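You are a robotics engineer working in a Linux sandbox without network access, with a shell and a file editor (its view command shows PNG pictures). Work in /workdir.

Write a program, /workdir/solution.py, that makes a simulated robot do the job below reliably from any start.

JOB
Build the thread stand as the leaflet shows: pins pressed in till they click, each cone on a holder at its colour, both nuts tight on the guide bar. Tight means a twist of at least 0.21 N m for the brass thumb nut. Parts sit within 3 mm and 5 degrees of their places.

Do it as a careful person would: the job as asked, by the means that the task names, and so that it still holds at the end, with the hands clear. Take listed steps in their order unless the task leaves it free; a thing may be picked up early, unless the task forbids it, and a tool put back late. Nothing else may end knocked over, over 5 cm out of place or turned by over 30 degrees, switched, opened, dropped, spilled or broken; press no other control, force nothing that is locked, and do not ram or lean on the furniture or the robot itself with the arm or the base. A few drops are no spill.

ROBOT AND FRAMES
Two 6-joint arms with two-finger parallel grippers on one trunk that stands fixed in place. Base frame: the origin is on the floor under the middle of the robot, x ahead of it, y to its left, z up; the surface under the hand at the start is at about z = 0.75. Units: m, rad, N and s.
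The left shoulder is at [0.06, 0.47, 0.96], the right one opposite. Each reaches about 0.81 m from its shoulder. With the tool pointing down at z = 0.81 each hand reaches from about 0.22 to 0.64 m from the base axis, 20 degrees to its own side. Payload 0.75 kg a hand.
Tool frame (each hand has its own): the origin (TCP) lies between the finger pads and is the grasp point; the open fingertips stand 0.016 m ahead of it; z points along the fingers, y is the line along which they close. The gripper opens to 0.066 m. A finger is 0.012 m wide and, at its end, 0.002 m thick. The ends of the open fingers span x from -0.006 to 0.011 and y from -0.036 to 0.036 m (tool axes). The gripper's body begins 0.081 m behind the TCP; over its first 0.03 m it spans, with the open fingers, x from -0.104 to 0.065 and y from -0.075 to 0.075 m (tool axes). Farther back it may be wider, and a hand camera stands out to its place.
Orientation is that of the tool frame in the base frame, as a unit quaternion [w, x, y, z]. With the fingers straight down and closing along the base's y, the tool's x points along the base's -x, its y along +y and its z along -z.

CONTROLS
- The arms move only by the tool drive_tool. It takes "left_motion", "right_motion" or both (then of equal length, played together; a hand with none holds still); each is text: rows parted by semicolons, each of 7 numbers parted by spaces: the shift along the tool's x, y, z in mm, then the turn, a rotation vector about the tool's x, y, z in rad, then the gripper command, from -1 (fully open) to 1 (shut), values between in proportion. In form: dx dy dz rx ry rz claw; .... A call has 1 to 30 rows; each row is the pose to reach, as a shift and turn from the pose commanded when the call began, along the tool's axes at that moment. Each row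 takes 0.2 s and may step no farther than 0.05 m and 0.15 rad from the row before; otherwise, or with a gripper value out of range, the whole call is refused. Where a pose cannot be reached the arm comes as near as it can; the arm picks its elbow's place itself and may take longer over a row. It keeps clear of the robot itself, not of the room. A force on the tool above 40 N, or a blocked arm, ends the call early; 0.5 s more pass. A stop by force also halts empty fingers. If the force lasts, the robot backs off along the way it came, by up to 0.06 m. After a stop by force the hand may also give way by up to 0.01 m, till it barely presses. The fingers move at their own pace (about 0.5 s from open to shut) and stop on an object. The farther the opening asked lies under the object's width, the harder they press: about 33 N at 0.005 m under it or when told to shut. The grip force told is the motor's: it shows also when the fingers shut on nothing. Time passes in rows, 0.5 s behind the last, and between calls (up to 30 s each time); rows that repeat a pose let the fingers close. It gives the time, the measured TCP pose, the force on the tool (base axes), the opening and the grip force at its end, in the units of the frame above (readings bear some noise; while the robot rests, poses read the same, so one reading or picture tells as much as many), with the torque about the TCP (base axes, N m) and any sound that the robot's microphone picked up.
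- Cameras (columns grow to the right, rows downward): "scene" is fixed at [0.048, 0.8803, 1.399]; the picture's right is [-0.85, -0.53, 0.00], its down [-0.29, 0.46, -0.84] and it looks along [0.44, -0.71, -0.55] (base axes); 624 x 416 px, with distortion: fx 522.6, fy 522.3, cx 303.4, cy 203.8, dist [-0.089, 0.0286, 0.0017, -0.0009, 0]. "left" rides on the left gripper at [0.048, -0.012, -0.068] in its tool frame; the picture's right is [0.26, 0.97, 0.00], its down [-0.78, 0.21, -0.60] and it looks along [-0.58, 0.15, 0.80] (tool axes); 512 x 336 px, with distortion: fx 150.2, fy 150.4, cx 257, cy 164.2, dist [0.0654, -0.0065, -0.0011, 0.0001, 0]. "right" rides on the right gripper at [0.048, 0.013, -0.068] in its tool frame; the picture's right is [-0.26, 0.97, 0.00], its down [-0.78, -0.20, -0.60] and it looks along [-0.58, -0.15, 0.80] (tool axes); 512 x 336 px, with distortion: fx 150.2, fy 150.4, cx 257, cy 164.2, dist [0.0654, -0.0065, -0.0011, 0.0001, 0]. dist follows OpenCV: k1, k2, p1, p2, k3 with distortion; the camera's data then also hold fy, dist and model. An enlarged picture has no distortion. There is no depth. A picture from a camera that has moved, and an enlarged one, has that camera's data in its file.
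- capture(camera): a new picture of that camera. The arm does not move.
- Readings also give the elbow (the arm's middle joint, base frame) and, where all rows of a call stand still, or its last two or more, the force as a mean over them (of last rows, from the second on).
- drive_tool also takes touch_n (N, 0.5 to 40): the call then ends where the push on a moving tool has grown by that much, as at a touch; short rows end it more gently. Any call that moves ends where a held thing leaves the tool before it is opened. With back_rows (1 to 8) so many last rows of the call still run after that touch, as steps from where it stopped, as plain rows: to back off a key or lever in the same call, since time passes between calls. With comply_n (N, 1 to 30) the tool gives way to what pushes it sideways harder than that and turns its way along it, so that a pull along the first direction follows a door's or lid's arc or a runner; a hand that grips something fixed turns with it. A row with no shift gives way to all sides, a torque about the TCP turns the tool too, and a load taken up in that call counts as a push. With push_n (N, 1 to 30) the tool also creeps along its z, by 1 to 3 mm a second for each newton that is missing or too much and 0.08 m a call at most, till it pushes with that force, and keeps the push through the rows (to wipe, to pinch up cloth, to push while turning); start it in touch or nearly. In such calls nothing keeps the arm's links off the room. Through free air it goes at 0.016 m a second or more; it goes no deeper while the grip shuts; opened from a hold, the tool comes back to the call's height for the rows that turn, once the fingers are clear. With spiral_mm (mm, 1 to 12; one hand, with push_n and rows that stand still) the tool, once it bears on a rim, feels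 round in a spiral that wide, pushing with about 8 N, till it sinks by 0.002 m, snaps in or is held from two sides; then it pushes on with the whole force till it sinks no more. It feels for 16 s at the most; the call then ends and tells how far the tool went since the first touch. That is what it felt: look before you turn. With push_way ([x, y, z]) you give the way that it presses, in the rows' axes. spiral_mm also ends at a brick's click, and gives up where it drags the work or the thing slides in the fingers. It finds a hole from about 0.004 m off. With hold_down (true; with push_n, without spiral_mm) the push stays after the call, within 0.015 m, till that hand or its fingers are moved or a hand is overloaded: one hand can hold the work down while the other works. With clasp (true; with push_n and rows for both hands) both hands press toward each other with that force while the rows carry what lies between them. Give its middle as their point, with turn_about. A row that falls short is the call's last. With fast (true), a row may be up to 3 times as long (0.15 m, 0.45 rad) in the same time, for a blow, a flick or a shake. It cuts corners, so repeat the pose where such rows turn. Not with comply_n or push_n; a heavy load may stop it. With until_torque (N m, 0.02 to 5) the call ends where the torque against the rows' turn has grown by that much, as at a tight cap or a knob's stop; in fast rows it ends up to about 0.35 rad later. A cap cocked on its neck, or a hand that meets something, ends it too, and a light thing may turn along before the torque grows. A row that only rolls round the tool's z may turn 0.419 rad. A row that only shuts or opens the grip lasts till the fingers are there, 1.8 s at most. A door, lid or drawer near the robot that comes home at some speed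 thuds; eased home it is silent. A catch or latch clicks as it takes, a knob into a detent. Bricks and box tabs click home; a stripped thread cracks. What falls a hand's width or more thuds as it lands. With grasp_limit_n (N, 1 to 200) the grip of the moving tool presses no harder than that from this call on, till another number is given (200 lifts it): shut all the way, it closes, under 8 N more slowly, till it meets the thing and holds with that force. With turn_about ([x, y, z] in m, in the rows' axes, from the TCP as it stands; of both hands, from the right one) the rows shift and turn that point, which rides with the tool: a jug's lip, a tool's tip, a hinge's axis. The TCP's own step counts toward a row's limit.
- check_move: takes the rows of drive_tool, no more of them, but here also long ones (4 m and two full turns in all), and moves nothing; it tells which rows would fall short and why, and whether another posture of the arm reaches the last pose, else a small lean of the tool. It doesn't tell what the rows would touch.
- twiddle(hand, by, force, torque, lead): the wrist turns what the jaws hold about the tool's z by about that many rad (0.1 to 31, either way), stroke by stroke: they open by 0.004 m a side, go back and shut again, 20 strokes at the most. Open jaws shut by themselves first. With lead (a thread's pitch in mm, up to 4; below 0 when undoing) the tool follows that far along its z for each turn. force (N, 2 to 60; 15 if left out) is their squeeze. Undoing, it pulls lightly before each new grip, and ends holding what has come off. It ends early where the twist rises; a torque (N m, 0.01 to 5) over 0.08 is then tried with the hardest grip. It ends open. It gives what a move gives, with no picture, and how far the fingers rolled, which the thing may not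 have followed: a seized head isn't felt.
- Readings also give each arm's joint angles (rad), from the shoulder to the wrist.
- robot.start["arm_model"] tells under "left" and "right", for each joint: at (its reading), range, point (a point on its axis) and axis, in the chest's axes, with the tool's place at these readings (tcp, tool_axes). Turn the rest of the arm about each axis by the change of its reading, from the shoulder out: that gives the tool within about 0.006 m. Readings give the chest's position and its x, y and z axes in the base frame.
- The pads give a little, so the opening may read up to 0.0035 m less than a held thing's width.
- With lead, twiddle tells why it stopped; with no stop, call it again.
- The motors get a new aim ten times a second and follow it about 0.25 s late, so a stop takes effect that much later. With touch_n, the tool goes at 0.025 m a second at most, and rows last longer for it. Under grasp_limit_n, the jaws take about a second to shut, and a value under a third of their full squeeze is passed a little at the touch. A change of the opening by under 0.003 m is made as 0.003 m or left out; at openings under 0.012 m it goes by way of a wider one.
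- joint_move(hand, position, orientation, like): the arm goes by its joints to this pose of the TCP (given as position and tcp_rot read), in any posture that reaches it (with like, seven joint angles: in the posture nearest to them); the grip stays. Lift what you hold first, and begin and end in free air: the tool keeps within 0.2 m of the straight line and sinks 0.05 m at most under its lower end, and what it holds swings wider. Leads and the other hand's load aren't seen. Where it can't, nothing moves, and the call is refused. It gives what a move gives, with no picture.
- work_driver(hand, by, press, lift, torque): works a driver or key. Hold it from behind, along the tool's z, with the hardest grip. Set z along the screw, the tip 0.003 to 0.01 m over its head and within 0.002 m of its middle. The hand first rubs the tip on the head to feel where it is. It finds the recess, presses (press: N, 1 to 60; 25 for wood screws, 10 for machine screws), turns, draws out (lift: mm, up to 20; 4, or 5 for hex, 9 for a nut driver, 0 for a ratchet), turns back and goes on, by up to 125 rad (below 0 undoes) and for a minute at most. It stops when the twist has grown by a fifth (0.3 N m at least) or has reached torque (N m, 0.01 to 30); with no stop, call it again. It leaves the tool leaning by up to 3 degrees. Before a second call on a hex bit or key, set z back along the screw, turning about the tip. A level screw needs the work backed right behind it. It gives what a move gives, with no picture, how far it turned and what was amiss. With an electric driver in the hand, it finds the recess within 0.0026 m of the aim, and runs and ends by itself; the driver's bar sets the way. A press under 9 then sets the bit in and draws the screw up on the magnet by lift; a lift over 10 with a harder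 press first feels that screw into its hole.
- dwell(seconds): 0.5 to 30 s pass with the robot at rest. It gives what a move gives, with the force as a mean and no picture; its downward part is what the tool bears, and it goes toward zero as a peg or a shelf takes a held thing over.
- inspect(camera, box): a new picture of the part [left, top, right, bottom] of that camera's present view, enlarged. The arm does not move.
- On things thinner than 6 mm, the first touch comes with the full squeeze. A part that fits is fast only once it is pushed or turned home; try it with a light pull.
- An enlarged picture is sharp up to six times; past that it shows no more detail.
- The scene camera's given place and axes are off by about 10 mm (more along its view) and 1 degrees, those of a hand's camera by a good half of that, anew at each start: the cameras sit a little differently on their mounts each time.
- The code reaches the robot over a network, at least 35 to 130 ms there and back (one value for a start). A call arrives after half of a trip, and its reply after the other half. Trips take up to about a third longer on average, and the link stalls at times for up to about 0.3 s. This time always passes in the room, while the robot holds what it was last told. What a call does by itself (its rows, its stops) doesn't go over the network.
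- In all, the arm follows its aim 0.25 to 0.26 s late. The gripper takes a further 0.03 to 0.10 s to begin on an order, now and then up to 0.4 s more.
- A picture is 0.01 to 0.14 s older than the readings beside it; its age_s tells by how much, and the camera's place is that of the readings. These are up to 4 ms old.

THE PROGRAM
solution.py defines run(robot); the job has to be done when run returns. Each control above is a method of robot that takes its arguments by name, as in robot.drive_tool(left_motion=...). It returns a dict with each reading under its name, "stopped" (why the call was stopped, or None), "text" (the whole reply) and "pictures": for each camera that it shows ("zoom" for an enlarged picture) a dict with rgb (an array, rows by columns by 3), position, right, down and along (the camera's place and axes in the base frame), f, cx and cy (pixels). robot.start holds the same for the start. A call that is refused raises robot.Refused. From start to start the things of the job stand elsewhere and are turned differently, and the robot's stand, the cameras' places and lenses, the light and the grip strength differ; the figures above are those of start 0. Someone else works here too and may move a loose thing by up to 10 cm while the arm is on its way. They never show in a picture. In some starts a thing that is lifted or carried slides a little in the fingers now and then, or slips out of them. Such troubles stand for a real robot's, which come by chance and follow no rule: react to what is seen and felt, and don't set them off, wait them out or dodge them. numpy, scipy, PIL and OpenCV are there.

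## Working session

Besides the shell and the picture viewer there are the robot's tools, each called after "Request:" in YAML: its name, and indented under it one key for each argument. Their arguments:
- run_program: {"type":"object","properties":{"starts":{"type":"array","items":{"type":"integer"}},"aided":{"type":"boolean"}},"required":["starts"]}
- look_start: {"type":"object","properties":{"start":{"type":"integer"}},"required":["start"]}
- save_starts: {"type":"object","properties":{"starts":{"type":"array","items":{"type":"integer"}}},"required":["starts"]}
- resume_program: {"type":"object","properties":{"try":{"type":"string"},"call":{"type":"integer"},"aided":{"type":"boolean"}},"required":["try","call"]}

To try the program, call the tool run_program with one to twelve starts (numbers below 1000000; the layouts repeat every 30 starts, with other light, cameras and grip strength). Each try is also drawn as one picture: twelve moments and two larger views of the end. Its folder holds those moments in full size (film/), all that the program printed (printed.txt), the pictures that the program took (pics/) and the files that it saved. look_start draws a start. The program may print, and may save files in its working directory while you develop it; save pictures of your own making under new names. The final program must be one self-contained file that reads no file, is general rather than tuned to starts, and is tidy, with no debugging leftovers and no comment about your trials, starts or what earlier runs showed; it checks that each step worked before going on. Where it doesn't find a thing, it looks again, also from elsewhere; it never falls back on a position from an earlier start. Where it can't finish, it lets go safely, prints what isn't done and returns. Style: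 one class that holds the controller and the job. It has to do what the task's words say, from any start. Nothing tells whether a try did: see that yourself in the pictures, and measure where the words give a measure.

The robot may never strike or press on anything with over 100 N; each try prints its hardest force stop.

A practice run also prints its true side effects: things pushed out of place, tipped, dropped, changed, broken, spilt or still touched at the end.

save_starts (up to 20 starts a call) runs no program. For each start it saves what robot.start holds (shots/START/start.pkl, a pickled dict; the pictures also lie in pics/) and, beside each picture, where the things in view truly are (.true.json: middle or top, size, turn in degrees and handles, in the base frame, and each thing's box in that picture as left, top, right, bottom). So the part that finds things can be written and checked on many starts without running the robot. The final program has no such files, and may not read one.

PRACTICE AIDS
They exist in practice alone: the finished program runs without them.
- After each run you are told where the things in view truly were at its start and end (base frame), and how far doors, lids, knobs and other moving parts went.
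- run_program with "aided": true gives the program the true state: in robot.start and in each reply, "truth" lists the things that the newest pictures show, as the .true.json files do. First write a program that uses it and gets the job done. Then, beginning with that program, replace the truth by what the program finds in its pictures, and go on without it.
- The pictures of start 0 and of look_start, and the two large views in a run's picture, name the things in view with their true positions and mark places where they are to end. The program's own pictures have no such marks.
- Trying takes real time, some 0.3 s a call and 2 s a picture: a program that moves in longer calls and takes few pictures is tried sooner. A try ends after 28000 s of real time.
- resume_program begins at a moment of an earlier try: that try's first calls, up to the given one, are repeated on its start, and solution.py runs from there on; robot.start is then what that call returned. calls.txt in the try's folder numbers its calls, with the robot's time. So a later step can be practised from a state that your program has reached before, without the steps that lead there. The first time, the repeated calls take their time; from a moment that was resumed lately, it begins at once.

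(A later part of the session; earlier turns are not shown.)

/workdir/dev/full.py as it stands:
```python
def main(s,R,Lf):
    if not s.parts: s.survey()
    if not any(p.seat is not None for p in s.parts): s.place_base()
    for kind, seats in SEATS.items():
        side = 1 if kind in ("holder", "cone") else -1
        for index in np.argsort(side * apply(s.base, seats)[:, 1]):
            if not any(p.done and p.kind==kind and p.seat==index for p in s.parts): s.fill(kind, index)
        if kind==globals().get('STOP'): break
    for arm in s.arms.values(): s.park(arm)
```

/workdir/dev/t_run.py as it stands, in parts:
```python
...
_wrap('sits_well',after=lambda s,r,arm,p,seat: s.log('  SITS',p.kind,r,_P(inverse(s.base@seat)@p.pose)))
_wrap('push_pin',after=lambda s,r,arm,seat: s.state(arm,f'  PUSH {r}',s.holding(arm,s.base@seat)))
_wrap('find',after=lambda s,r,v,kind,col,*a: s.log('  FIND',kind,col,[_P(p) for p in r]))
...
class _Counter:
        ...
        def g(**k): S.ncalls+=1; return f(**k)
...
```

Request:
run_program:
  starts: [58,71,115,63,72,79]

```text
start 58: the program crashed; ended at 0 s after 0 calls; force stops 0; side effects: none; picture: runs/046_start58/film.png
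truly, at the start (base frame, m): thread stand base middle [0.367, -0.053, 0.778], turned -60.0 degrees; cone holder middle [0.24, 0.175, 0.779], turned -90.0 degrees; red thread cone middle [0.429, 0.341, 0.803], turned -177.0 degrees; cone holder middle [0.32, 0.175, 0.779], turned -90.0 degrees; yellow thread cone middle [0.24, 0.265, 0.811], turned -90.0 degrees; cone holder middle [0.4, 0.175, 0.779], turned -90.0 degrees; green thread cone middle [0.48, 0.265, 0.811], turned -90.0 degrees; cone holder middle [0.48, 0.175, 0.779], turned -90.0 degrees; blue thread cone middle [0.383, 0.391, 0.772], turned 156.0 degrees; square mast middle [0.347, -0.494, 0.861], turned -91.0 degrees; square mast middle [0.346, -0.558, 0.861], turned -91.0 degrees; thread guide bar middle [0.243, -0.428, 0.772], turned -91.0 degrees; spool pin middle [0.352, -0.298, 0.8], turned -91.0 degrees; spool pin middle [0.351, -0.343, 0.8], turned -91.0 degrees; spool pin middle [0.35, -0.388, 0.8], turned -91.0 degrees; spool pin middle [0.349, -0.433, 0.8], turned -91.0 degrees
truly, at the end (base frame, m): thread stand base middle [0.367, -0.053, 0.778], turned -60.0 degrees; cone holder middle [0.24, 0.175, 0.779], turned -90.0 degrees; red thread cone middle [0.429, 0.341, 0.803], turned -177.0 degrees; cone holder middle [0.32, 0.175, 0.779], turned -90.0 degrees; yellow thread cone middle [0.24, 0.265, 0.811], turned -90.0 degrees; cone holder middle [0.4, 0.175, 0.779], turned -90.0 degrees; green thread cone middle [0.48, 0.265, 0.811], turned -90.0 degrees; cone holder middle [0.48, 0.175, 0.779], turned -90.0 degrees; blue thread cone middle [0.383, 0.391, 0.772], turned 156.0 degrees; square mast middle [0.347, -0.494, 0.861], turned -91.0 degrees; square mast middle [0.346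, -0.558, 0.861], turned -91.0 degrees; thread guide bar middle [0.243, -0.428, 0.772], turned -91.0 degrees; spool pin middle [0.352, -0.298, 0.8], turned -91.0 degrees; spool pin middle [0.351, -0.343, 0.8], turned -91.0 degrees; spool pin middle [0.35, -0.388, 0.8], turned -91.0 degrees; spool pin middle [0.349, -0.433, 0.8], turned -91.0 degrees
Traceback (most recent call last):
  File "solution.py", line 2083, in <module>
    _wrap('sits_well',after=lambda s,r,arm,p,seat: s.log('  SITS',p.kind,r,_P(inverse(s.base@seat)@p.pose)))
    ~~~~~^^^^^^^^^^^^^^^^^^^^^^^^^^^^^^^^^^^^^^^^^^^^^^^^^^^^^^^^^^^^^^^^^^^^^^^^^^^^^^^^^^^^^^^^^^^^^^^^^^^
  File "solution.py", line 2067, in _wrap
    old=getattr(ThreadStandBuilder,name)
AttributeError: type object 'ThreadStandBuilder' has no attribute 'sits_well'

start 71: the program crashed; ended at 0 s after 0 calls; force stops 0; side effects: none; picture: runs/046_start71/film.png
truly, at the start (base frame, m): thread stand base middle [0.407, 0.093, 0.778], turned -3.0 degrees; cone holder middle [0.273, 0.36, 0.779], turned -88.0 degrees; red thread cone middle [0.449, 0.573, 0.803], turned -23.0 degrees; cone holder middle [0.353, 0.362, 0.779], turned -88.0 degrees; yellow thread cone middle [0.27, 0.45, 0.811], turned -88.0 degrees; cone holder middle [0.433, 0.365, 0.779], turned -88.0 degrees; green thread cone middle [0.545, 0.544, 0.803], turned 161.0 degrees; cone holder middle [0.516, 0.359, 0.779], turned -169.0 degrees; blue thread cone middle [0.317, 0.57, 0.803], turned 14.0 degrees; square mast middle [0.38, -0.281, 0.861], turned -97.0 degrees; square mast middle [0.372, -0.344, 0.861], turned -97.0 degrees; thread guide bar middle [0.283, -0.204, 0.772], turned -97.0 degrees; spool pin middle [0.404,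 -0.086, 0.8], turned -97.0 degrees; spool pin middle [0.399, -0.131, 0.8], turned -97.0 degrees; spool pin middle [0.393, -0.176, 0.8], turned -97.0 degrees; spool pin middle [0.387, -0.22, 0.8], turned -97.0 degrees
truly, at the end (base frame, m): thread stand base middle [0.407, 0.093, 0.778], turned -3.0 degrees; cone holder middle [0.273, 0.36, 0.779], turned -88.0 degrees; red thread cone middle [0.449, 0.573, 0.803], turned -23.0 degrees; cone holder middle [0.353, 0.362, 0.779], turned -88.0 degrees; yellow thread cone middle [0.27, 0.45, 0.811], turned -88.0 degrees; cone holder middle [0.433, 0.365, 0.779], turned -88.0 degrees; green thread cone middle [0.545, 0.544, 0.803], turned 161.0 degrees; cone holder middle [0.516, 0.359, 0.779], turned -169.0 degrees; blue thread cone middle [0.317, 0.57, 0.803], turned 14.0 degrees; square mast middle [0.38, -0.281, 0.861], turned -97.0 degrees; square mast middle [0.372, -0.344, 0.861], turned -97.0 degrees; thread guide bar middle [0.283, -0.204, 0.772], turned -97.0 degrees; spool pin middle [0.404, -0.086, 0.8], turned -97.0 degrees; spool pin middle [0.399, -0.131, 0.8], turned -97.0 degrees; spool pin middle [0.393, -0.176, 0.8], turned -97.0 degrees; spool pin middle [0.387, -0.22, 0.8], turned -97.0 degrees
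Traceback (most recent call last):
  File "solution.py", line 2083, in <module>
    _wrap('sits_well',after=lambda s,r,arm,p,seat: s.log('  SITS',p.kind,r,_P(inverse(s.base@seat)@p.pose)))
    ~~~~~^^^^^^^^^^^^^^^^^^^^^^^^^^^^^^^^^^^^^^^^^^^^^^^^^^^^^^^^^^^^^^^^^^^^^^^^^^^^^^^^^^^^^^^^^^^^^^^^^^^
  File "solution.py", line 2067, in _wrap
    old=getattr(ThreadStandBuilder,name)
AttributeError: type object 'ThreadStandBuilder' has no attribute 'sits_well'

start 115: the program crashed; ended at 0 s after 0 calls; force stops 0; side effects: none; picture: runs/046_start115/film.png
truly, at the start (base frame, m): thread stand base middle [0.397, -0.017, 0.778], turned 141.0 degrees; cone holder middle [0.29, 0.225, 0.779], turned -90.0 degrees; red thread cone middle [0.45, 0.315, 0.811], turned -90.0 degrees; cone holder middle [0.37, 0.225, 0.779], turned -90.0 degrees; yellow thread cone middle [0.29, 0.315, 0.811], turned -90.0 degrees; cone holder middle [0.45, 0.225, 0.779], turned -90.0 degrees; green thread cone middle [0.537, 0.401, 0.803], turned -115.0 degrees; cone holder middle [0.579, 0.22, 0.778], turned 82.0 degrees; blue thread cone middle [0.359, 0.385, 0.807], turned -1.0 degrees; square mast middle [0.371, -0.43, 0.861], turned -92.0 degrees; square mast middle [0.369, -0.494, 0.861], turned -92.0 degrees; thread guide bar middle [0.268, -0.363, 0.772], turned -92.0 degrees; spool pin middle [0.378, -0.234, 0.8], turned -92.0 degrees; spool pin middle [0.377, -0.279, 0.8], turned -92.0 degrees; spool pin middle [0.375, -0.324, 0.8], turned -92.0 degrees; spool pin middle [0.373, -0.369, 0.8], turned -92.0 degrees
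truly, at the end (base frame, m): thread stand base middle [0.397, -0.017, 0.778], turned 141.0 degrees; cone holder middle [0.29, 0.225, 0.779], turned -90.0 degrees; red thread cone middle [0.45, 0.315, 0.811], turned -90.0 degrees; cone holder middle [0.37, 0.225, 0.779], turned -90.0 degrees; yellow thread cone middle [0.29, 0.315, 0.811], turned -90.0 degrees; cone holder middle [0.45, 0.225, 0.779], turned -90.0 degrees; green thread cone middle [0.537, 0.401, 0.803], turned -115.0 degrees; cone holder middle [0.579, 0.22, 0.778], turned 82.0 degrees; blue thread cone middle [0.359, 0.385, 0.807], turned -1.0 degrees; square mast middle [0.371, -0.43, 0.861], turned -92.0 degrees; square mast middle [0.369, -0.494, 0.861], turned -92.0 degrees; thread guide bar middle [0.268, -0.363, 0.772], turned -92.0 degrees; spool pin middle [0.378, -0.234, 0.8], turned -92.0 degrees; spool pin middle [0.377, -0.279, 0.8], turned -92.0 degrees; spool pin middle [0.375, -0.324, 0.8], turned -92.0 degrees; spool pin middle [0.373, -0.369, 0.8], turned -92.0 degrees
Traceback (most recent call last):
  File "solution.py", line 2083, in <module>
    _wrap('sits_well',after=lambda s,r,arm,p,seat: s.log('  SITS',p.kind,r,_P(inverse(s.base@seat)@p.pose)))
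    ~~~~~^^^^^^^^^^^^^^^^^^^^^^^^^^^^^^^^^^^^^^^^^^^^^^^^^^^^^^^^^^^^^^^^^^^^^^^^^^^^^^^^^^^^^^^^^^^^^^^^^^^
  File "solution.py", line 2067, in _wrap
    old=getattr(ThreadStandBuilder,name)
AttributeError: type object 'ThreadStandBuilder' has no attribute 'sits_well'

start 63: the program crashed; ended at 0 s after 0 calls; force stops 0; side effects: none; picture: runs/046_start63/film.png
truly, at the start (base frame, m): thread stand base middle [0.485, -0.057, 0.778], turned -107.0 degrees; cone holder middle [0.34, 0.175, 0.779], turned -90.0 degrees; red thread cone middle [0.5, 0.265, 0.811], turned -90.0 degrees; cone holder middle [0.42, 0.175, 0.779], turned -90.0 degrees; yellow thread cone middle [0.34, 0.265, 0.811], turned -90.0 degrees; cone holder middle [0.5, 0.175, 0.779], turned -90.0 degrees; green thread cone middle [0.673, 0.26, 0.802], turned -47.0 degrees; cone holder middle [0.58, 0.175, 0.779], turned -90.0 degrees; blue thread cone middle [0.442, 0.386, 0.803], turned -34.0 degrees; square mast middle [0.435, -0.48, 0.861], turned -90.0 degrees; square mast middle [0.435, -0.544, 0.861], turned -90.0 degrees; thread guide bar middle [0.329, -0.416, 0.772], turned -90.0 degrees; spool pin middle [0.435, -0.284, 0.8], turned -90.0 degrees; spool pin middle [0.435, -0.329, 0.8], turned -90.0 degrees; spool pin middle [0.435, -0.374, 0.8], turned -90.0 degrees; spool pin middle [0.435, -0.419, 0.8], turned -90.0 degrees
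truly, at the end (base frame, m): thread stand base middle [0.485, -0.057, 0.778], turned -107.0 degrees; cone holder middle [0.34, 0.175, 0.779], turned -90.0 degrees; red thread cone middle [0.5, 0.265, 0.811], turned -90.0 degrees; cone holder middle [0.42, 0.175, 0.779], turned -90.0 degrees; yellow thread cone middle [0.34, 0.265, 0.811], turned -90.0 degrees; cone holder middle [0.5, 0.175, 0.779], turned -90.0 degrees; green thread cone middle [0.673, 0.26, 0.802], turned -47.0 degrees; cone holder middle [0.58, 0.175, 0.779], turned -90.0 degrees; blue thread cone middle [0.442, 0.386, 0.803], turned -34.0 degrees; square mast middle [0.435, -0.48, 0.861], turned -90.0 degrees; square mast middle [0.435, -0.544, 0.861], turned -90.0 degrees; thread guide bar middle [0.329, -0.416, 0.772], turned -90.0 degrees; spool pin middle [0.435, -0.284, 0.8], turned -90.0 degrees; spool pin middle [0.435, -0.329, 0.8], turned -90.0 degrees; spool pin middle [0.435, -0.374, 0.8], turned -90.0 degrees; spool pin middle [0.435, -0.419, 0.8], turned -90.0 degrees
Traceback (most recent call last):
  File "solution.py", line 2083, in <module>
    _wrap('sits_well',after=lambda s,r,arm,p,seat: s.log('  SITS',p.kind,r,_P(inverse(s.base@seat)@p.pose)))
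    ~~~~~^^^^^^^^^^^^^^^^^^^^^^^^^^^^^^^^^^^^^^^^^^^^^^^^^^^^^^^^^^^^^^^^^^^^^^^^^^^^^^^^^^^^^^^^^^^^^^^^^^^
  File "solution.py", line 2067, in _wrap
    old=getattr(ThreadStandBuilder,name)
AttributeError: type object 'ThreadStandBuilder' has no attribute 'sits_well'

start 72: the program crashed; ended at 0 s after 0 calls; force stops 0; side effects: none; picture: runs/046_start72/film.png
truly, at the start (base frame, m): thread stand base middle [0.509, -0.058, 0.778], turned -76.0 degrees; cone holder middle [0.34, 0.175, 0.779], turned -90.0 degrees; red thread cone middle [0.579, 0.402, 0.803], turned 161.0 degrees; cone holder middle [0.42, 0.175, 0.779], turned -90.0 degrees; yellow thread cone middle [0.34, 0.265, 0.811], turned -90.0 degrees; cone holder middle [0.524, 0.169, 0.779], turned -68.0 degrees; green thread cone middle [0.625, 0.309, 0.808], turned -88.0 degrees; cone holder middle [0.628, 0.17, 0.778], turned -158.0 degrees; blue thread cone middle [0.46, 0.346, 0.803], turned -110.0 degrees; square mast middle [0.411, -0.477, 0.861], turned -94.0 degrees; square mast middle [0.406, -0.541, 0.861], turned -94.0 degrees; thread guide bar middle [0.31, -0.406, 0.772], turned -94.0 degrees; spool pin middle [0.424, -0.281, 0.8], turned -94.0 degrees; spool pin middle [0.421, -0.326, 0.8], turned -94.0 degrees; spool pin middle [0.418, -0.371, 0.8], turned -94.0 degrees; spool pin middle [0.415, -0.416, 0.8], turned -94.0 degrees
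truly, at the end (base frame, m): thread stand base middle [0.509, -0.058, 0.778], turned -76.0 degrees; cone holder middle [0.34, 0.175, 0.779], turned -90.0 degrees; red thread cone middle [0.579, 0.402, 0.803], turned 161.0 degrees; cone holder middle [0.42, 0.175, 0.779], turned -90.0 degrees; yellow thread cone middle [0.34, 0.265, 0.811], turned -90.0 degrees; cone holder middle [0.524, 0.169, 0.779], turned -68.0 degrees; green thread cone middle [0.625, 0.309, 0.808], turned -88.0 degrees; cone holder middle [0.628, 0.17, 0.778], turned -158.0 degrees; blue thread cone middle [0.46, 0.346, 0.803], turned -110.0 degrees; square mast middle [0.411, -0.477, 0.861], turned -94.0 degrees; square mast middle [0.406, -0.541, 0.861], turned -94.0 degrees; thread guide bar middle [0.31, -0.406, 0.772], turned -94.0 degrees; spool pin middle [0.424, -0.281, 0.8], turned -94.0 degrees; spool pin middle [0.421, -0.326, 0.8], turned -94.0 degrees; spool pin middle [0.418, -0.371, 0.8], turned -94.0 degrees; spool pin middle [0.415, -0.416, 0.8], turned -94.0 degrees
Traceback (most recent call last):
  File "solution.py", line 2083, in <module>
    _wrap('sits_well',after=lambda s,r,arm,p,seat: s.log('  SITS',p.kind,r,_P(inverse(s.base@seat)@p.pose)))
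    ~~~~~^^^^^^^^^^^^^^^^^^^^^^^^^^^^^^^^^^^^^^^^^^^^^^^^^^^^^^^^^^^^^^^^^^^^^^^^^^^^^^^^^^^^^^^^^^^^^^^^^^^
  File "solution.py", line 2067, in _wrap
    old=getattr(ThreadStandBuilder,name)
AttributeError: type object 'ThreadStandBuilder' has no attribute 'sits_well'

start 79: the program crashed; ended at 0 s after 0 calls; force stops 0; side effects: none; picture: runs/046_start79/film.png
truly, at the start (base frame, m): thread stand base middle [0.483, 0.052, 0.778], turned -94.0 degrees; cone holder middle [0.341, 0.277, 0.779], turned -90.0 degrees; red thread cone middle [0.501, 0.368, 0.811], turned -90.0 degrees; cone holder middle [0.421, 0.277, 0.779], turned -90.0 degrees; yellow thread cone middle [0.341, 0.367, 0.811], turned -90.0 degrees; cone holder middle [0.501, 0.278, 0.779], turned -90.0 degrees; green thread cone middle [0.588, 0.395, 0.811], turned 53.0 degrees; cone holder middle [0.613, 0.27, 0.779], turned -178.0 degrees; blue thread cone middle [0.454, 0.485, 0.803], turned 162.0 degrees; square mast middle [0.421, -0.371, 0.861], turned -86.0 degrees; square mast middle [0.426, -0.435, 0.861], turned -86.0 degrees; thread guide bar middle [0.31, -0.316, 0.772], turned -86.0 degrees; spool pin middle [0.406, -0.176, 0.8], turned -86.0 degrees; spool pin middle [0.409, -0.221, 0.8], turned -86.0 degrees; spool pin middle [0.413, -0.265, 0.8], turned -86.0 degrees; spool pin middle [0.416, -0.31, 0.8], turned -86.0 degrees
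truly, at the end (base frame, m): thread stand base middle [0.483, 0.052, 0.778], turned -94.0 degrees; cone holder middle [0.341, 0.277, 0.779], turned -90.0 degrees; red thread cone middle [0.501, 0.368, 0.811], turned -90.0 degrees; cone holder middle [0.421, 0.277, 0.779], turned -90.0 degrees; yellow thread cone middle [0.341, 0.367, 0.811], turned -90.0 degrees; cone holder middle [0.501, 0.278, 0.779], turned -90.0 degrees; green thread cone middle [0.588, 0.395, 0.811], turned 53.0 degrees; cone holder middle [0.613, 0.27, 0.779], turned -178.0 degrees; blue thread cone middle [0.454, 0.485, 0.803], turned 162.0 degrees; square mast middle [0.421, -0.371, 0.861], turned -86.0 degrees; square mast middle [0.426, -0.435, 0.861], turned -86.0 degrees; thread guide bar middle [0.31, -0.316, 0.772], turned -86.0 degrees; spool pin middle [0.406, -0.176, 0.8], turned -86.0 degrees; spool pin middle [0.409, -0.221, 0.8], turned -86.0 degrees; spool pin middle [0.413, -0.265, 0.8], turned -86.0 degrees; spool pin middle [0.416, -0.31, 0.8], turned -86.0 degrees
Traceback (most recent call last):
  File "solution.py", line 2083, in <module>
    _wrap('sits_well',after=lambda s,r,arm,p,seat: s.log('  SITS',p.kind,r,_P(inverse(s.base@seat)@p.pose)))
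    ~~~~~^^^^^^^^^^^^^^^^^^^^^^^^^^^^^^^^^^^^^^^^^^^^^^^^^^^^^^^^^^^^^^^^^^^^^^^^^^^^^^^^^^^^^^^^^^^^^^^^^^^
  File "solution.py", line 2067, in _wrap
    old=getattr(ThreadStandBuilder,name)
AttributeError: type object 'ThreadStandBuilder' has no attribute 'sits_well'
```

```bash
cd /workdir && sed -i "/^_wrap('sits_well'/d" dev/t_common.py && sed -i "s/^_wrap('push_pin'/_wrap('is_home',after=lambda s,r,p: s.log('  SITS',p.kind,r,_P(inverse(s.seat_stop(p.kind,p.seat).pose)@p.pose)))\n&/" dev/t_common.py && cat > mk.sh <<'E'
#!/bin/bash
# usage: mk.sh dev/eN.py ["python settings"]
cd /workdir; (cat $(ls src/*.py | grep -v '/z') dev/t_common.py; echo "$2"; cat $1 dev/t_run.py) > solution.py; python3 dev/lint.py solution.py
E
cat > dev/lint.py <<'E'
"""import the file, and check names and self.attributes statically"""
import sys,runpy,ast,builtins,symtable
f=sys.argv[1]; g=runpy.run_path(f); src=open(f).read(); tree=ast.parse(src)
def walk(t):
    for s in t.get_symbols():
        if s.is_global() and s.is_referenced() and s.get_name() not in g and not hasattr(builtins,s.get_name()) and s.get_name() not in('RESUME',): print('UNDEFINED',s.get_name(),'in',t.get_name())
    for c in t.get_children(): walk(c)
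walk(symtable.symtable(src,f,'exec'))
C=g['ThreadStandBuilder']
at=[n for n in ast.walk(tree) if isinstance(n,ast.Attribute) and isinstance(n.value,ast.Name) and n.value.id in('self',)]
stored={n.attr for n in at if isinstance(n.ctx,ast.Store)}|{'ncalls'}
for n in at:
    if n.attr not in stored and not hasattr(C,n.attr): print('NO ATTR',n.attr,n.lineno)
print('ok',len(src.split('\n')),'lines')
E
./mk.sh dev/full.py
```

```text
Traceback (most recent call last):
  File "/workdir/dev/lint.py", line 3, in <module>
    f=sys.argv[1]; g=runpy.run_path(f); src=open(f).read(); tree=ast.parse(src)
                     ~~~~~~~~~~~~~~^^^
  File "solution.py", line 2083, in <module>
    _wrap('sits_well',after=lambda s,r,arm,p,seat: s.log('  SITS',p.kind,r,_P(inverse(s.base@seat)@p.pose)))
    ~~~~~^^^^^^^^^^^^^^^^^^^^^^^^^^^^^^^^^^^^^^^^^^^^^^^^^^^^^^^^^^^^^^^^^^^^^^^^^^^^^^^^^^^^^^^^^^^^^^^^^^^
  File "solution.py", line 2067, in _wrap
    old=getattr(ThreadStandBuilder,name)
AttributeError: type object 'ThreadStandBuilder' has no attribute 'sits_well'
```

```bash
cd /workdir && grep -n "sits_well" dev/*.py src/*.py | cut -c1-120; wc -l dev/t_run.py dev/t_common.py
```

```text
dev/_all.py:1866:            part.done = self.sits_well(arm, part, seat) and final
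dev/_all.py:1868:    def sits_well(self, arm, part, seat):
dev/p3.py:38:sub('f_job.py','''            part.done = self.sits_well(arm, part, seat) and final
dev/p3.py:43:func('f_job.py','sits_well','''
dev/p3.py:51:s=s.replace("""_wrap('sits_well',after=lambda s,r,arm,p,seat: s.log('  SITS',p.kind,r,_P(inverse(s.base@sea
dev/t_run.py:31:_wrap('sits_well',after=lambda s,r,arm,p,seat: s.log('  SITS',p.kind,r,_P(inverse(s.base@seat)@p.pose)))
  71 dev/t_run.py
  29 dev/t_common.py
 100 total
```

```bash
cd /workdir && sed -i "/^_wrap('sits_well'/d" dev/t_run.py && sed -i "s/^_wrap('push_pin'/_wrap('is_home',after=lambda s,r,p: s.log('  SITS',p.kind,r,_P(inverse(s.seat_stop(p.kind,p.seat).pose)@p.pose)))\n&/" dev/t_run.py && ./mk.sh dev/full.py
```

```text
UNDEFINED z in top
UNDEFINED half in top
UNDEFINED thick in top
UNDEFINED x in top
UNDEFINED y in top
UNDEFINED lean in top
UNDEFINED way in top
UNDEFINED name in top
UNDEFINED row in top
UNDEFINED k in top
UNDEFINED kind in top
UNDEFINED colour in top
UNDEFINED mark in top
ok 2124 lines
```

```bash
cd /workdir && sed -i "s/and s.get_name() not in('RESUME',)/and s.get_name() not in('RESUME',) and t.get_name()!='top'/" dev/lint.py && ./mk.sh dev/full.py
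```

```text
ok 2124 lines
```

Request:
run_program:
  starts: [58,71,115,63,72,79]

```text
start 58: the program ran to its end; ended at 321 s after 188 calls; force stops 2, the hardest at 42 N; side effects: none; picture: runs/047_start58/film.png
truly, at the start (base frame, m): thread stand base middle [0.367, -0.053, 0.778], turned -60.0 degrees; cone holder middle [0.24, 0.175, 0.779], turned -90.0 degrees; red thread cone middle [0.429, 0.341, 0.803], turned -177.0 degrees; cone holder middle [0.32, 0.175, 0.779], turned -90.0 degrees; yellow thread cone middle [0.24, 0.265, 0.811], turned -90.0 degrees; cone holder middle [0.4, 0.175, 0.779], turned -90.0 degrees; green thread cone middle [0.48, 0.265, 0.811], turned -90.0 degrees; cone holder middle [0.48, 0.175, 0.779], turned -90.0 degrees; blue thread cone middle [0.383, 0.391, 0.772], turned 156.0 degrees; square mast middle [0.347, -0.494, 0.861], turned -91.0 degrees; square mast middle [0.346, -0.558, 0.861], turned -91.0 degrees; thread guide bar middle [0.243, -0.428, 0.772], turned -91.0 degrees; spool pin middle [0.352, -0.298, 0.8], turned -91.0 degrees; spool pin middle [0.351, -0.343, 0.8], turned -91.0 degrees; spool pin middle [0.35, -0.388, 0.8], turned -91.0 degrees; spool pin middle [0.349, -0.433, 0.8], turned -91.0 degrees
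truly, at the end (base frame, m): thread stand base middle [0.256, -0.074, 0.778], turned -90.0 degrees; cone holder middle [0.24, 0.175, 0.779], turned -90.0 degrees; cone holder middle [0.32, 0.175, 0.779], turned -90.0 degrees; yellow thread cone middle [0.24, 0.265, 0.811], turned -90.0 degrees; cone holder middle [0.4, 0.175, 0.779], turned -90.0 degrees; green thread cone middle [0.48, 0.265, 0.811], turned -90.0 degrees; cone holder middle [0.48, 0.175, 0.779], turned -90.0 degrees; blue thread cone middle [0.383, 0.391, 0.772], turned 156.0 degrees; square mast middle [0.347, -0.494, 0.861], turned -91.0 degrees; square mast middle [0.346, -0.558, 0.861], turned -91.0 degrees; thread guide bar middle [0.243, -0.428, 0.772], turned -91.0 degrees; spool pin middle [0.243, 0.034, 0.796], turned -103.0 degrees; spool pin middle [0.243, -0.037, 0.796], turned -112.0 degrees; spool pin middle [0.35, -0.388, 0.8], turned -91.0 degrees; spool pin middle [0.349, -0.433, 0.8], turned -91.0 degrees; brass thumb nut middle [0.307, -0.39, 0.766], turned 74.0 degrees
234 c124 !! Setback a move was cut short: stopped in row 7 (right hand): the force on the tool passed its limit at 40 N (the readings are from after the stop); the commanded pose is now the measured one
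246 c133 !! Setback a move was cut short: stopped in row 7 (right hand): the force on the tool passed its limit at 42 N (the readings are from after the stop); the commanded pose is now the measured one
321 c188 !! Unfinished a pin could not be fitted
Unfinished('a pin could not be fitted')
done [1, 0, 0, 0, 0, 0] wall 368 cpu 26 sim 321.2

start 71: the program ran to its end; ended at 652 s after 338 calls; force stops 1, the hardest at 60 N; side effects: none; picture: runs/047_start71/film.png
truly, at the start (base frame, m): thread stand base middle [0.407, 0.093, 0.778], turned -3.0 degrees; cone holder middle [0.273, 0.36, 0.779], turned -88.0 degrees; red thread cone middle [0.449, 0.573, 0.803], turned -23.0 degrees; cone holder middle [0.353, 0.362, 0.779], turned -88.0 degrees; yellow thread cone middle [0.27, 0.45, 0.811], turned -88.0 degrees; cone holder middle [0.433, 0.365, 0.779], turned -88.0 degrees; green thread cone middle [0.545, 0.544, 0.803], turned 161.0 degrees; cone holder middle [0.516, 0.359, 0.779], turned -169.0 degrees; blue thread cone middle [0.317, 0.57, 0.803], turned 14.0 degrees; square mast middle [0.38, -0.281, 0.861], turned -97.0 degrees; square mast middle [0.372, -0.344, 0.861], turned -97.0 degrees; thread guide bar middle [0.283, -0.204, 0.772], turned -97.0 degrees; spool pin middle [0.404, -0.086, 0.8], turned -97.0 degrees; spool pin middle [0.399, -0.131, 0.8], turned -97.0 degrees; spool pin middle [0.393, -0.176, 0.8], turned -97.0 degrees; spool pin middle [0.387, -0.22, 0.8], turned -97.0 degrees
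truly, at the end (base frame, m): thread stand base middle [0.291, 0.13, 0.778], turned 92.0 degrees; cone holder middle [0.273, 0.36, 0.779], turned -88.0 degrees; red thread cone middle [0.449, 0.573, 0.803], turned -23.0 degrees; cone holder middle [0.353, 0.362, 0.779], turned -88.0 degrees; yellow thread cone middle [0.27, 0.45, 0.811], turned -88.0 degrees; cone holder middle [0.433, 0.365, 0.779], turned -88.0 degrees; green thread cone middle [0.545, 0.544, 0.803], turned 161.0 degrees; cone holder middle [0.516, 0.359, 0.779], turned -169.0 degrees; blue thread cone middle [0.317, 0.57, 0.803], turned 14.0 degrees; square mast middle [0.38, -0.281, 0.861], turned -97.0 degrees; square mast middle [0.372, -0.344, 0.861], turned -97.0 degrees; thread guide bar middle [0.283, -0.204, 0.772], turned -97.0 degrees; spool pin middle [0.301, 0.238, 0.796], turned 17.0 degrees; spool pin middle [0.31, 0.172, 0.803], turned 47.0 degrees; spool pin middle [0.393, -0.176, 0.8], turned -97.0 degrees; spool pin middle [0.387, -0.22, 0.8], turned -97.0 degrees
108 c47 !! Setback a move was cut short: stopped in row 16 (right hand): the held thing left the tool; the commanded pose is now the measured one
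149 c67 !! Setback a move was cut short: stopped in row 7 (left hand): the force on the tool passed its limit at 60 N (the readings are from after the stop); the commanded pose is now the measured one
342 c186 !! Setback a pin does not find its hole
387 c218 !! Setback a pin is not where it was
448 c243 !! Setback a pin is not where it was
479 c257 !! Setback a pin is not where it was
520 c277 !! Setback a pin is not where it was
561 c297 !! Setback a pin is not where it was
594 c311 !! Setback a pin is not where it was
612 c320 !! Setback a pin is not where it was
652 c338 !! Unfinished a pin could not be fitted
Unfinished('a pin could not be fitted')
done [1, 0, 0, 0, 0, 0] wall 675 cpu 43 sim 652.1

start 115: the program ran to its end; ended at 1396 s after 959 calls; force stops 0; side effects: none; picture: runs/047_start115/film.png
truly, at the start (base frame, m): thread stand base middle [0.397, -0.017, 0.778], turned 141.0 degrees; cone holder middle [0.29, 0.225, 0.779], turned -90.0 degrees; red thread cone middle [0.45, 0.315, 0.811], turned -90.0 degrees; cone holder middle [0.37, 0.225, 0.779], turned -90.0 degrees; yellow thread cone middle [0.29, 0.315, 0.811], turned -90.0 degrees; cone holder middle [0.45, 0.225, 0.779], turned -90.0 degrees; green thread cone middle [0.537, 0.401, 0.803], turned -115.0 degrees; cone holder middle [0.579, 0.22, 0.778], turned 82.0 degrees; blue thread cone middle [0.359, 0.385, 0.807], turned -1.0 degrees; square mast middle [0.371, -0.43, 0.861], turned -92.0 degrees; square mast middle [0.369, -0.494, 0.861], turned -92.0 degrees; thread guide bar middle [0.268, -0.363, 0.772], turned -92.0 degrees; spool pin middle [0.378, -0.234, 0.8], turned -92.0 degrees; spool pin middle [0.377, -0.279, 0.8], turned -92.0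 degrees; spool pin middle [0.375, -0.324, 0.8], turned -92.0 degrees; spool pin middle [0.373, -0.369, 0.8], turned -92.0 degrees
truly, at the end (base frame, m): thread stand base middle [0.387, -0.052, 0.778], turned 141.0 degrees; cone holder middle [0.479, -0.11, 0.787], turned -14.0 degrees; red thread cone middle [0.478, -0.11, 0.823], turned 121.0 degrees; cone holder middle [0.367, -0.019, 0.787], turned -180.0 degrees; yellow thread cone middle [0.422, -0.065, 0.823], turned 73.0 degrees; cone holder middle [0.311, 0.026, 0.787], turned -8.0 degrees; green thread cone middle [0.366, -0.018, 0.823], turned -157.0 degrees; cone holder middle [0.423, -0.065, 0.787], turned 17.0 degrees; blue thread cone middle [0.31, 0.025, 0.823], turned 42.0 degrees; square mast middle [0.462, -0.173, 0.869], turned -39.0 degrees; square mast middle [0.252, -0.004, 0.869], turned -129.0 degrees; thread guide bar middle [0.358, -0.089, 0.956], turned -38.0 degrees; brass thumb nut middle [0.252, -0.004, 0.968], turned -48.0 degrees; brass thumb nut middle [0.462, -0.173, 0.968], turned -169.0 degrees; mast board middle [0.324, -0.365, 0.768], turned -92.0 degrees; thread cone board middle [0.41, 0.27, 0.754], turned -90.0 degrees
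577 c385 !! Setback a move was cut short: stopped in row 5 (left hand): the held thing left the tool; the commanded pose is now the measured one
715 c488 !! Setback a move was cut short: stopped in row 7 (left hand): the held thing left the tool; the commanded pose is now the measured one
769 c526 !! Setback a move was cut short: stopped in row 4 (left hand): the held thing left the tool; the commanded pose is now the measured one
1007 c710 !! Setback a nut lies otherwise than it seemed
1012 c717 !! Setback a nut is not where it was
1192 c826 !! Setback a nut is not where it was
1228 c847 !! Setback a move was cut short: stopped in row 4 (right hand): the held thing left the tool; the commanded pose is now the measured one
done [4, 4, 4, 2, 1, 2] wall 2079 cpu 74 sim 1396.4

start 63: the program ran to its end; ended at 1295 s after 800 calls; force stops 0; side effects: none; picture: runs/047_start63/film.png
truly, at the start (base frame, m): thread stand base middle [0.485, -0.057, 0.778], turned -107.0 degrees; cone holder middle [0.34, 0.175, 0.779], turned -90.0 degrees; red thread cone middle [0.5, 0.265, 0.811], turned -90.0 degrees; cone holder middle [0.42, 0.175, 0.779], turned -90.0 degrees; yellow thread cone middle [0.34, 0.265, 0.811], turned -90.0 degrees; cone holder middle [0.5, 0.175, 0.779], turned -90.0 degrees; green thread cone middle [0.673, 0.26, 0.802], turned -47.0 degrees; cone holder middle [0.58, 0.175, 0.779], turned -90.0 degrees; blue thread cone middle [0.442, 0.386, 0.803], turned -34.0 degrees; square mast middle [0.435, -0.48, 0.861], turned -90.0 degrees; square mast middle [0.435, -0.544, 0.861], turned -90.0 degrees; thread guide bar middle [0.329, -0.416, 0.772], turned -90.0 degrees; spool pin middle [0.435, -0.284, 0.8], turned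 -90.0 degrees; spool pin middle [0.435, -0.329, 0.8], turned -90.0 degrees; spool pin middle [0.435, -0.374, 0.8], turned -90.0 degrees; spool pin middle [0.435, -0.419, 0.8], turned -90.0 degrees
truly, at the end (base frame, m): thread stand base middle [0.36, -0.057, 0.778], turned -88.0 degrees; cone holder middle [0.35, -0.165, 0.787], turned -12.0 degrees; red thread cone middle [0.342, 0.051, 0.823], turned -120.0 degrees; cone holder middle [0.345, -0.021, 0.787], turned -106.0 degrees; yellow thread cone middle [0.345, -0.02, 0.823], turned -86.0 degrees; cone holder middle [0.343, 0.051, 0.787], turned -118.0 degrees; green thread cone middle [0.348, -0.094, 0.823], turned -124.0 degrees; cone holder middle [0.347, -0.093, 0.787], turned -170.0 degrees; blue thread cone middle [0.35, -0.164, 0.823], turned 23.0 degrees; square mast middle [0.425, 0.187, 0.765], turned -95.0 degrees; square mast middle [0.381, 0.193, 0.765], turned -151.0 degrees; thread guide bar middle [0.329, -0.416, 0.772], turned -90.0 degrees; spool pin middle [0.343, 0.051, 0.796], turned -117.0 degrees; spool pin middle [0.345, -0.021, 0.797], turned -115.0 degrees; brass thumb nut middle [0.382, -0.366, 0.766], turned -90.0 degrees; brass thumb nut middle [0.398, -0.449, 0.766], turned -170.0 degrees
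455 c272 !! Setback a holder does not go on
508 c305 !! Setback a holder does not go on
743 c498 !! Setback a mast sticks above its seat
767 c524 !! Setback a mast is not where it was
826 c550 !! Setback the fingers have missed a mast
834 c555 !! Setback a mast is not where it was
853 c565 !! Setback a mast is not where it was
929 c596 !! Setback a mast is not where it was
1007 c658 !! Setback a mast sticks above its seat
1030 c683 !! Setback a mast is not where it was
1114 c719 !! Setback the fingers have missed a mast
1122 c724 !! Setback a mast is not where it was
1198 c755 !! Setback a mast is not where it was
1246 c776 !! Setback a mast is not where it was
1278 c791 !! Setback a mast is not where it was
1291 c798 !! Setback a mast is out of reach
1295 c800 !! Unfinished a mast could not be fitted
Unfinished('a mast could not be fitted')
done [4, 4, 4, 0, 0, 0] wall 1521 cpu 81 sim 1294.9

start 72: the program ran to its end; ended at 1202 s after 790 calls; force stops 1, the hardest at 47 N; side effects: none; picture: runs/047_start72/film.png
truly, at the start (base frame, m): thread stand base middle [0.509, -0.058, 0.778], turned -76.0 degrees; cone holder middle [0.34, 0.175, 0.779], turned -90.0 degrees; red thread cone middle [0.579, 0.402, 0.803], turned 161.0 degrees; cone holder middle [0.42, 0.175, 0.779], turned -90.0 degrees; yellow thread cone middle [0.34, 0.265, 0.811], turned -90.0 degrees; cone holder middle [0.524, 0.169, 0.779], turned -68.0 degrees; green thread cone middle [0.625, 0.309, 0.808], turned -88.0 degrees; cone holder middle [0.628, 0.17, 0.778], turned -158.0 degrees; blue thread cone middle [0.46, 0.346, 0.803], turned -110.0 degrees; square mast middle [0.411, -0.477, 0.861], turned -94.0 degrees; square mast middle [0.406, -0.541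, 0.861], turned -94.0 degrees; thread guide bar middle [0.31, -0.406, 0.772], turned -94.0 degrees; spool pin middle [0.424, -0.281, 0.8], turned -94.0 degrees; spool pin middle [0.421, -0.326, 0.8], turned -94.0 degrees; spool pin middle [0.418, -0.371, 0.8], turned -94.0 degrees; spool pin middle [0.415, -0.416, 0.8], turned -94.0 degrees
truly, at the end (base frame, m): thread stand base middle [0.363, -0.067, 0.778], turned -84.0 degrees; cone holder middle [0.361, -0.176, 0.787], turned -5.0 degrees; red thread cone middle [0.339, 0.039, 0.823], turned 125.0 degrees; cone holder middle [0.346, -0.032, 0.787], turned -101.0 degrees; yellow thread cone middle [0.346, -0.031, 0.823], turned -85.0 degrees; cone holder middle [0.353, -0.105, 0.787], turned -66.0 degrees; green thread cone middle [0.354, -0.105, 0.823], turned 179.0 degrees; cone holder middle [0.339, 0.039, 0.787], turned 64.0 degrees; blue thread cone middle [0.361, -0.176, 0.823], turned 91.0 degrees; square mast middle [0.396, 0.072, 0.869], turned 95.0 degrees; square mast middle [0.423, -0.197, 0.869], turned -85.0 degrees; thread guide bar middle [0.409, -0.062, 0.956], turned 96.0 degrees; brass thumb nut middle [0.396, 0.072, 0.968], turned -152.0 degrees; brass thumb nut middle [0.422, -0.197, 0.968], turned 157.0 degrees; mast board middle [0.364, -0.41, 0.768], turned -94.0 degrees; thread cone board middle [0.46, 0.22, 0.754], turned -90.0 degrees
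389 c228 !! Setback a holder does not go on
437 c258 !! Setback a move was cut short: stopped in row 9 (right hand): the force on the tool passed its limit at 47 N (the readings are from after the stop); the commanded pose is now the measured one
914 c615 !! Setback a nut does not go on
done [4, 4, 4, 2, 1, 2] wall 2091 cpu 60 sim 1201.5

start 79: the program ran to its end; ended at 431 s after 257 calls; force stops 0; side effects: none; picture: runs/047_start79/film.png
truly, at the start (base frame, m): thread stand base middle [0.483, 0.052, 0.778], turned -94.0 degrees; cone holder middle [0.341, 0.277, 0.779], turned -90.0 degrees; red thread cone middle [0.501, 0.368, 0.811], turned -90.0 degrees; cone holder middle [0.421, 0.277, 0.779], turned -90.0 degrees; yellow thread cone middle [0.341, 0.367, 0.811], turned -90.0 degrees; cone holder middle [0.501, 0.278, 0.779], turned -90.0 degrees; green thread cone middle [0.588, 0.395, 0.811], turned 53.0 degrees; cone holder middle [0.613, 0.27, 0.779], turned -178.0 degrees; blue thread cone middle [0.454, 0.485, 0.803], turned 162.0 degrees; square mast middle [0.421, -0.371, 0.861], turned -86.0 degrees; square mast middle [0.426, -0.435, 0.861], turned -86.0 degrees; thread guide bar middle [0.31, -0.316, 0.772], turned -86.0 degrees; spool pin middle [0.406, -0.176, 0.8], turned -86.0 degrees; spool pin middle [0.409, -0.221, 0.8], turned -86.0 degrees; spool pin middle [0.413, -0.265, 0.8], turned -86.0 degrees; spool pin middle [0.416, -0.31, 0.8], turned -86.0 degrees
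truly, at the end (base frame, m): thread stand base middle [0.342, 0.052, 0.778], turned -94.0 degrees; cone holder middle [0.341, 0.277, 0.779], turned -90.0 degrees; red thread cone middle [0.501, 0.368, 0.811], turned -90.0 degrees; cone holder middle [0.421, 0.277, 0.779], turned -90.0 degrees; yellow thread cone middle [0.341, 0.367, 0.811], turned -90.0 degrees; cone holder middle [0.501, 0.278, 0.779], turned -90.0 degrees; green thread cone middle [0.588, 0.395, 0.811], turned 53.0 degrees; cone holder middle [0.613, 0.27, 0.779], turned -178.0 degrees; blue thread cone middle [0.454, 0.485, 0.803], turned 162.0 degrees; square mast middle [0.42, -0.371, 0.861], turned -85.0 degrees; square mast middle [0.426, -0.435, 0.861], turned -85.0 degrees; thread guide bar middle [0.31, -0.316, 0.772], turned -85.0 degrees; spool pin middle [0.336, 0.162, 0.797], turned 59.0 degrees; spool pin middle [0.333, 0.09, 0.796], turned -109.0 degrees; spool pin middle [0.33, 0.02, 0.801], turned 42.0 degrees; spool pin middle [0.416, -0.31, 0.8], turned -85.0 degrees
207 c102 !! Setback a pin is not where it was
278 c148 !! Setback a pin is not where it was
431 c257 !! Unfinished a pin could not be fitted
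Unfinished('a pin could not be fitted')
done [2, 0, 0, 0, 0, 0] wall 459 cpu 31 sim 430.9
```

```bash
cd /workdir; awk '$1>=205 && $1<=262' runs/047_start58/log.txt | cut -c1-150 | head -60
```

```text
205 c102     travel right [0.248 -0.036 0.853] [60 10 0] err [0.9 0.1 -1.6] [-0.2 -0.1 -0.5] F [1 -0 2] gap 0.0106
205 c103       #31 base n 104 sh 1.00 mv [-0.3 0.2 -0.3 -0.1 -0.1 0.4]
205 c104       #32 pin [249.2 -35.6 787.1] ax [-0.2 -0.3] yaw -121 sh 0.99 n 56 st 1.0 mv [-0.4 0.0 -1.0]
205 c104       #33 base n 16 sh 0.76 mv [-0.1 0.4 0.0 -0.0 -0.0 -0.0]
207 c105     move err [-0.4 -1.7 -2.1] [-0.6 0.3 -0.1] F [-1 -3 2] gap 0.0106
207 c106       #34 pin [247.8 -36.8 770.4] ax [0.3 0.7] yaw -120 sh 0.97 n 56 st 0.4 mv [0.2 0.5 -0.2]
207 c106       #35 base n 0 sh 0.00 mv [-0.0 -0.0 0.0 0.0 0.0 0.0]
210 c107    peck 2.1 err [0.2 0.3 -2.1] [0.0 -0.2 0.1] F [-0 1 4] gap 0.0106
210 c108       #36 pin [248.7 -34.7 763.7] ax [-0.1 0.0] yaw -120 sh 0.92 n 53 st 0.5 mv [0.0 -0.2 0.1]
210 c108       #37 base n 6 sh 0.75 mv [-0.2 -0.3 0.0 -0.0 0.0 -0.0]
213 c110   PUSH False err [2.3 2.9 4.1] [0.7 -0.5 0.1] F [0 2 14] gap 0.0106
214 c111     move err [-0.3 0.3 -0.0] [0.0 -0.2 -0.1] F [-2 -3 5] gap 0.0106
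217 c112     grip [249.9 -31.7 824.3] F [1 3 0] gap 0.0317
218 c113     move err [0.9 2.2 0.3] [0.3 0.0 0.1] F [0 1 -4] gap 0.0317
218 c113 ADVANCE pin 1
220 c114     travel right [0.248 -0.035 0.880] [60 -0 0] err [0.8 1.8 1.4] [0.2 -0.1 0.2] F [-2 -6 -0] gap 0.0
220 c115       #38 pin [249.0 -34.3 761.0] ax [-1.1 0.9] yaw -120 sh 0.66 n 72 st 2.4 mv [0.9 0.9 -0.7]
221 c116     move err [0.1 -1.2 -0.0] [0.0 0.3 -0.5] F [-1 0 3] gap 0.0
227 c119     move err [0.1 1.0 0.8] [0.0 -0.1 0.4] F [0 1 -3] gap 0.0
227 c119 ADVANCE pin 1
228 c120     travel right [0.247 -0.033 0.879] [60 -0 0] err [0.3 0.6 0.1] [0.1 -0.2 0.0] F [1 -0 3] gap 0.0
228 c121       #39 pin [249.3 -33.8 757.8] ax [-0.8 1.9] yaw -120 sh 0.66 n 68 st 2.5 mv [0.3 0.5 -3.3]
230 c122     move err [-1.2 -0.6 -0.2] [-0.2 0.3 -0.2] F [0 -0 2] gap 0.0
234 c124    reply drive_tool ['heard: snap', 'stops so far: 1, the hardest at 40 N', 'stopped in row 7 (right hand): the force on the tool passed its 
234 c124 !! Setback a move was cut short: stopped in row 7 (right hand): the force on the tool passed its limit at 40 N (the readings are from after t
235 c125    reply drive_tool ['stops so far: 1, the hardest at 40 N']
235 c125     grip [246.9 -32.5 852.4] F [0 1 0] gap 0.0199
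237 c126    reply drive_tool ['stops so far: 1, the hardest at 40 N']
237 c126     move err [1.5 3.5 8.0] [1.1 -0.7 0.2] F [-0 1 -3] gap 0.0199
237 c126 ADVANCE pin 1
239 c127    reply drive_tool ['stops so far: 1, the hardest at 40 N']
239 c127     travel right [0.248 -0.031 0.876] [60 -0 0] err [-1.1 -3.4 -1.7] [-0.1 0.2 -0.4] F [0 1 2] gap 0.0
239 c128       #40 pin [249.1 -34.5 754.3] ax [0.3 2.7] yaw -120 sh 0.86 n 81 st 3.1 mv [-0.2 -0.7 -3.5]
240 c129    reply drive_tool ['stops so far: 1, the hardest at 40 N']
240 c129     move err [-1.6 -2.7 -2.2] [-0.3 0.1 0.0] F [-1 -2 4] gap 0.0
241 c130    reply drive_tool ['stops so far: 1, the hardest at 40 N']
241 c130     move err [2.2 -0.1 -0.7] [-0.0 -0.1 0.2] F [-2 -4 -0] gap 0.0
242 c131    reply drive_tool ['stops so far: 1, the hardest at 40 N']
242 c131     move err [1.2 -0.8 -0.7] [-0.1 0.5 -0.4] F [4 8 -3] gap 0.0
244 c132    reply drive_tool ['stops so far: 1, the hardest at 40 N']
246 c133    reply drive_tool ['stops so far: 2, the hardest at 42 N', 'stopped in row 7 (right hand): the force on the tool passed its limit at 42 N (
246 c133 !! Setback a move was cut short: stopped in row 7 (right hand): the force on the tool passed its limit at 42 N (the readings are from after t
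248 c134    reply drive_tool ['stops so far: 2, the hardest at 42 N']
248 c134     grip [250.8 -29.6 851.8] F [1 3 0] gap 0.0201
250 c135    reply drive_tool ['stops so far: 2, the hardest at 42 N']
250 c135     move err [0.4 2.3 8.5] [1.1 -0.5 0.0] F [-0 2 -4] gap 0.0201
250 c135 ADVANCE pin 1
252 c136    reply drive_tool ['stops so far: 2, the hardest at 42 N']
252 c136     travel right [0.250 -0.031 0.872] [60 -0 0] err [2.0 -2.9 -2.1] [-0.4 -0.3 -0.3] F [0 0 3] gap 0.0
252 c137       #41 pin [248.6 -35.0 755.9] ax [1.1 4.0] yaw -120 sh 0.93 n 94 st 2.7 mv [-0.5 -0.5 1.6]
253 c138    reply drive_tool ['stops so far: 2, the hardest at 42 N']
253 c138     move err [0.7 -2.8 -2.5] [-0.9 0.3 -0.1] F [-2 -3 2] gap 0.0
254 c139    reply drive_tool ['stops so far: 2, the hardest at 42 N']
254 c139     move err [1.4 -1.1 -1.6] [-0.4 0.1 -0.1] F [2 6 -2] gap 0.0
255 c140    reply drive_tool ['stops so far: 2, the hardest at 42 N']
255 c140     move err [0.2 -0.7 0.2] [0.1 0.3 -0.2] F [3 8 -1] gap 0.0
257 c141    reply drive_tool ['stops so far: 2, the hardest at 42 N']
259 c142    reply drive_tool ['stops so far: 2, the hardest at 42 N']
260 c143    reply drive_tool ['stops so far: 2, the hardest at 42 N']
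260 c143     move err [1.1 2.1 0.7] [0.3 -0.2 -0.2] F [-0 0 -4] gap 0.0
```

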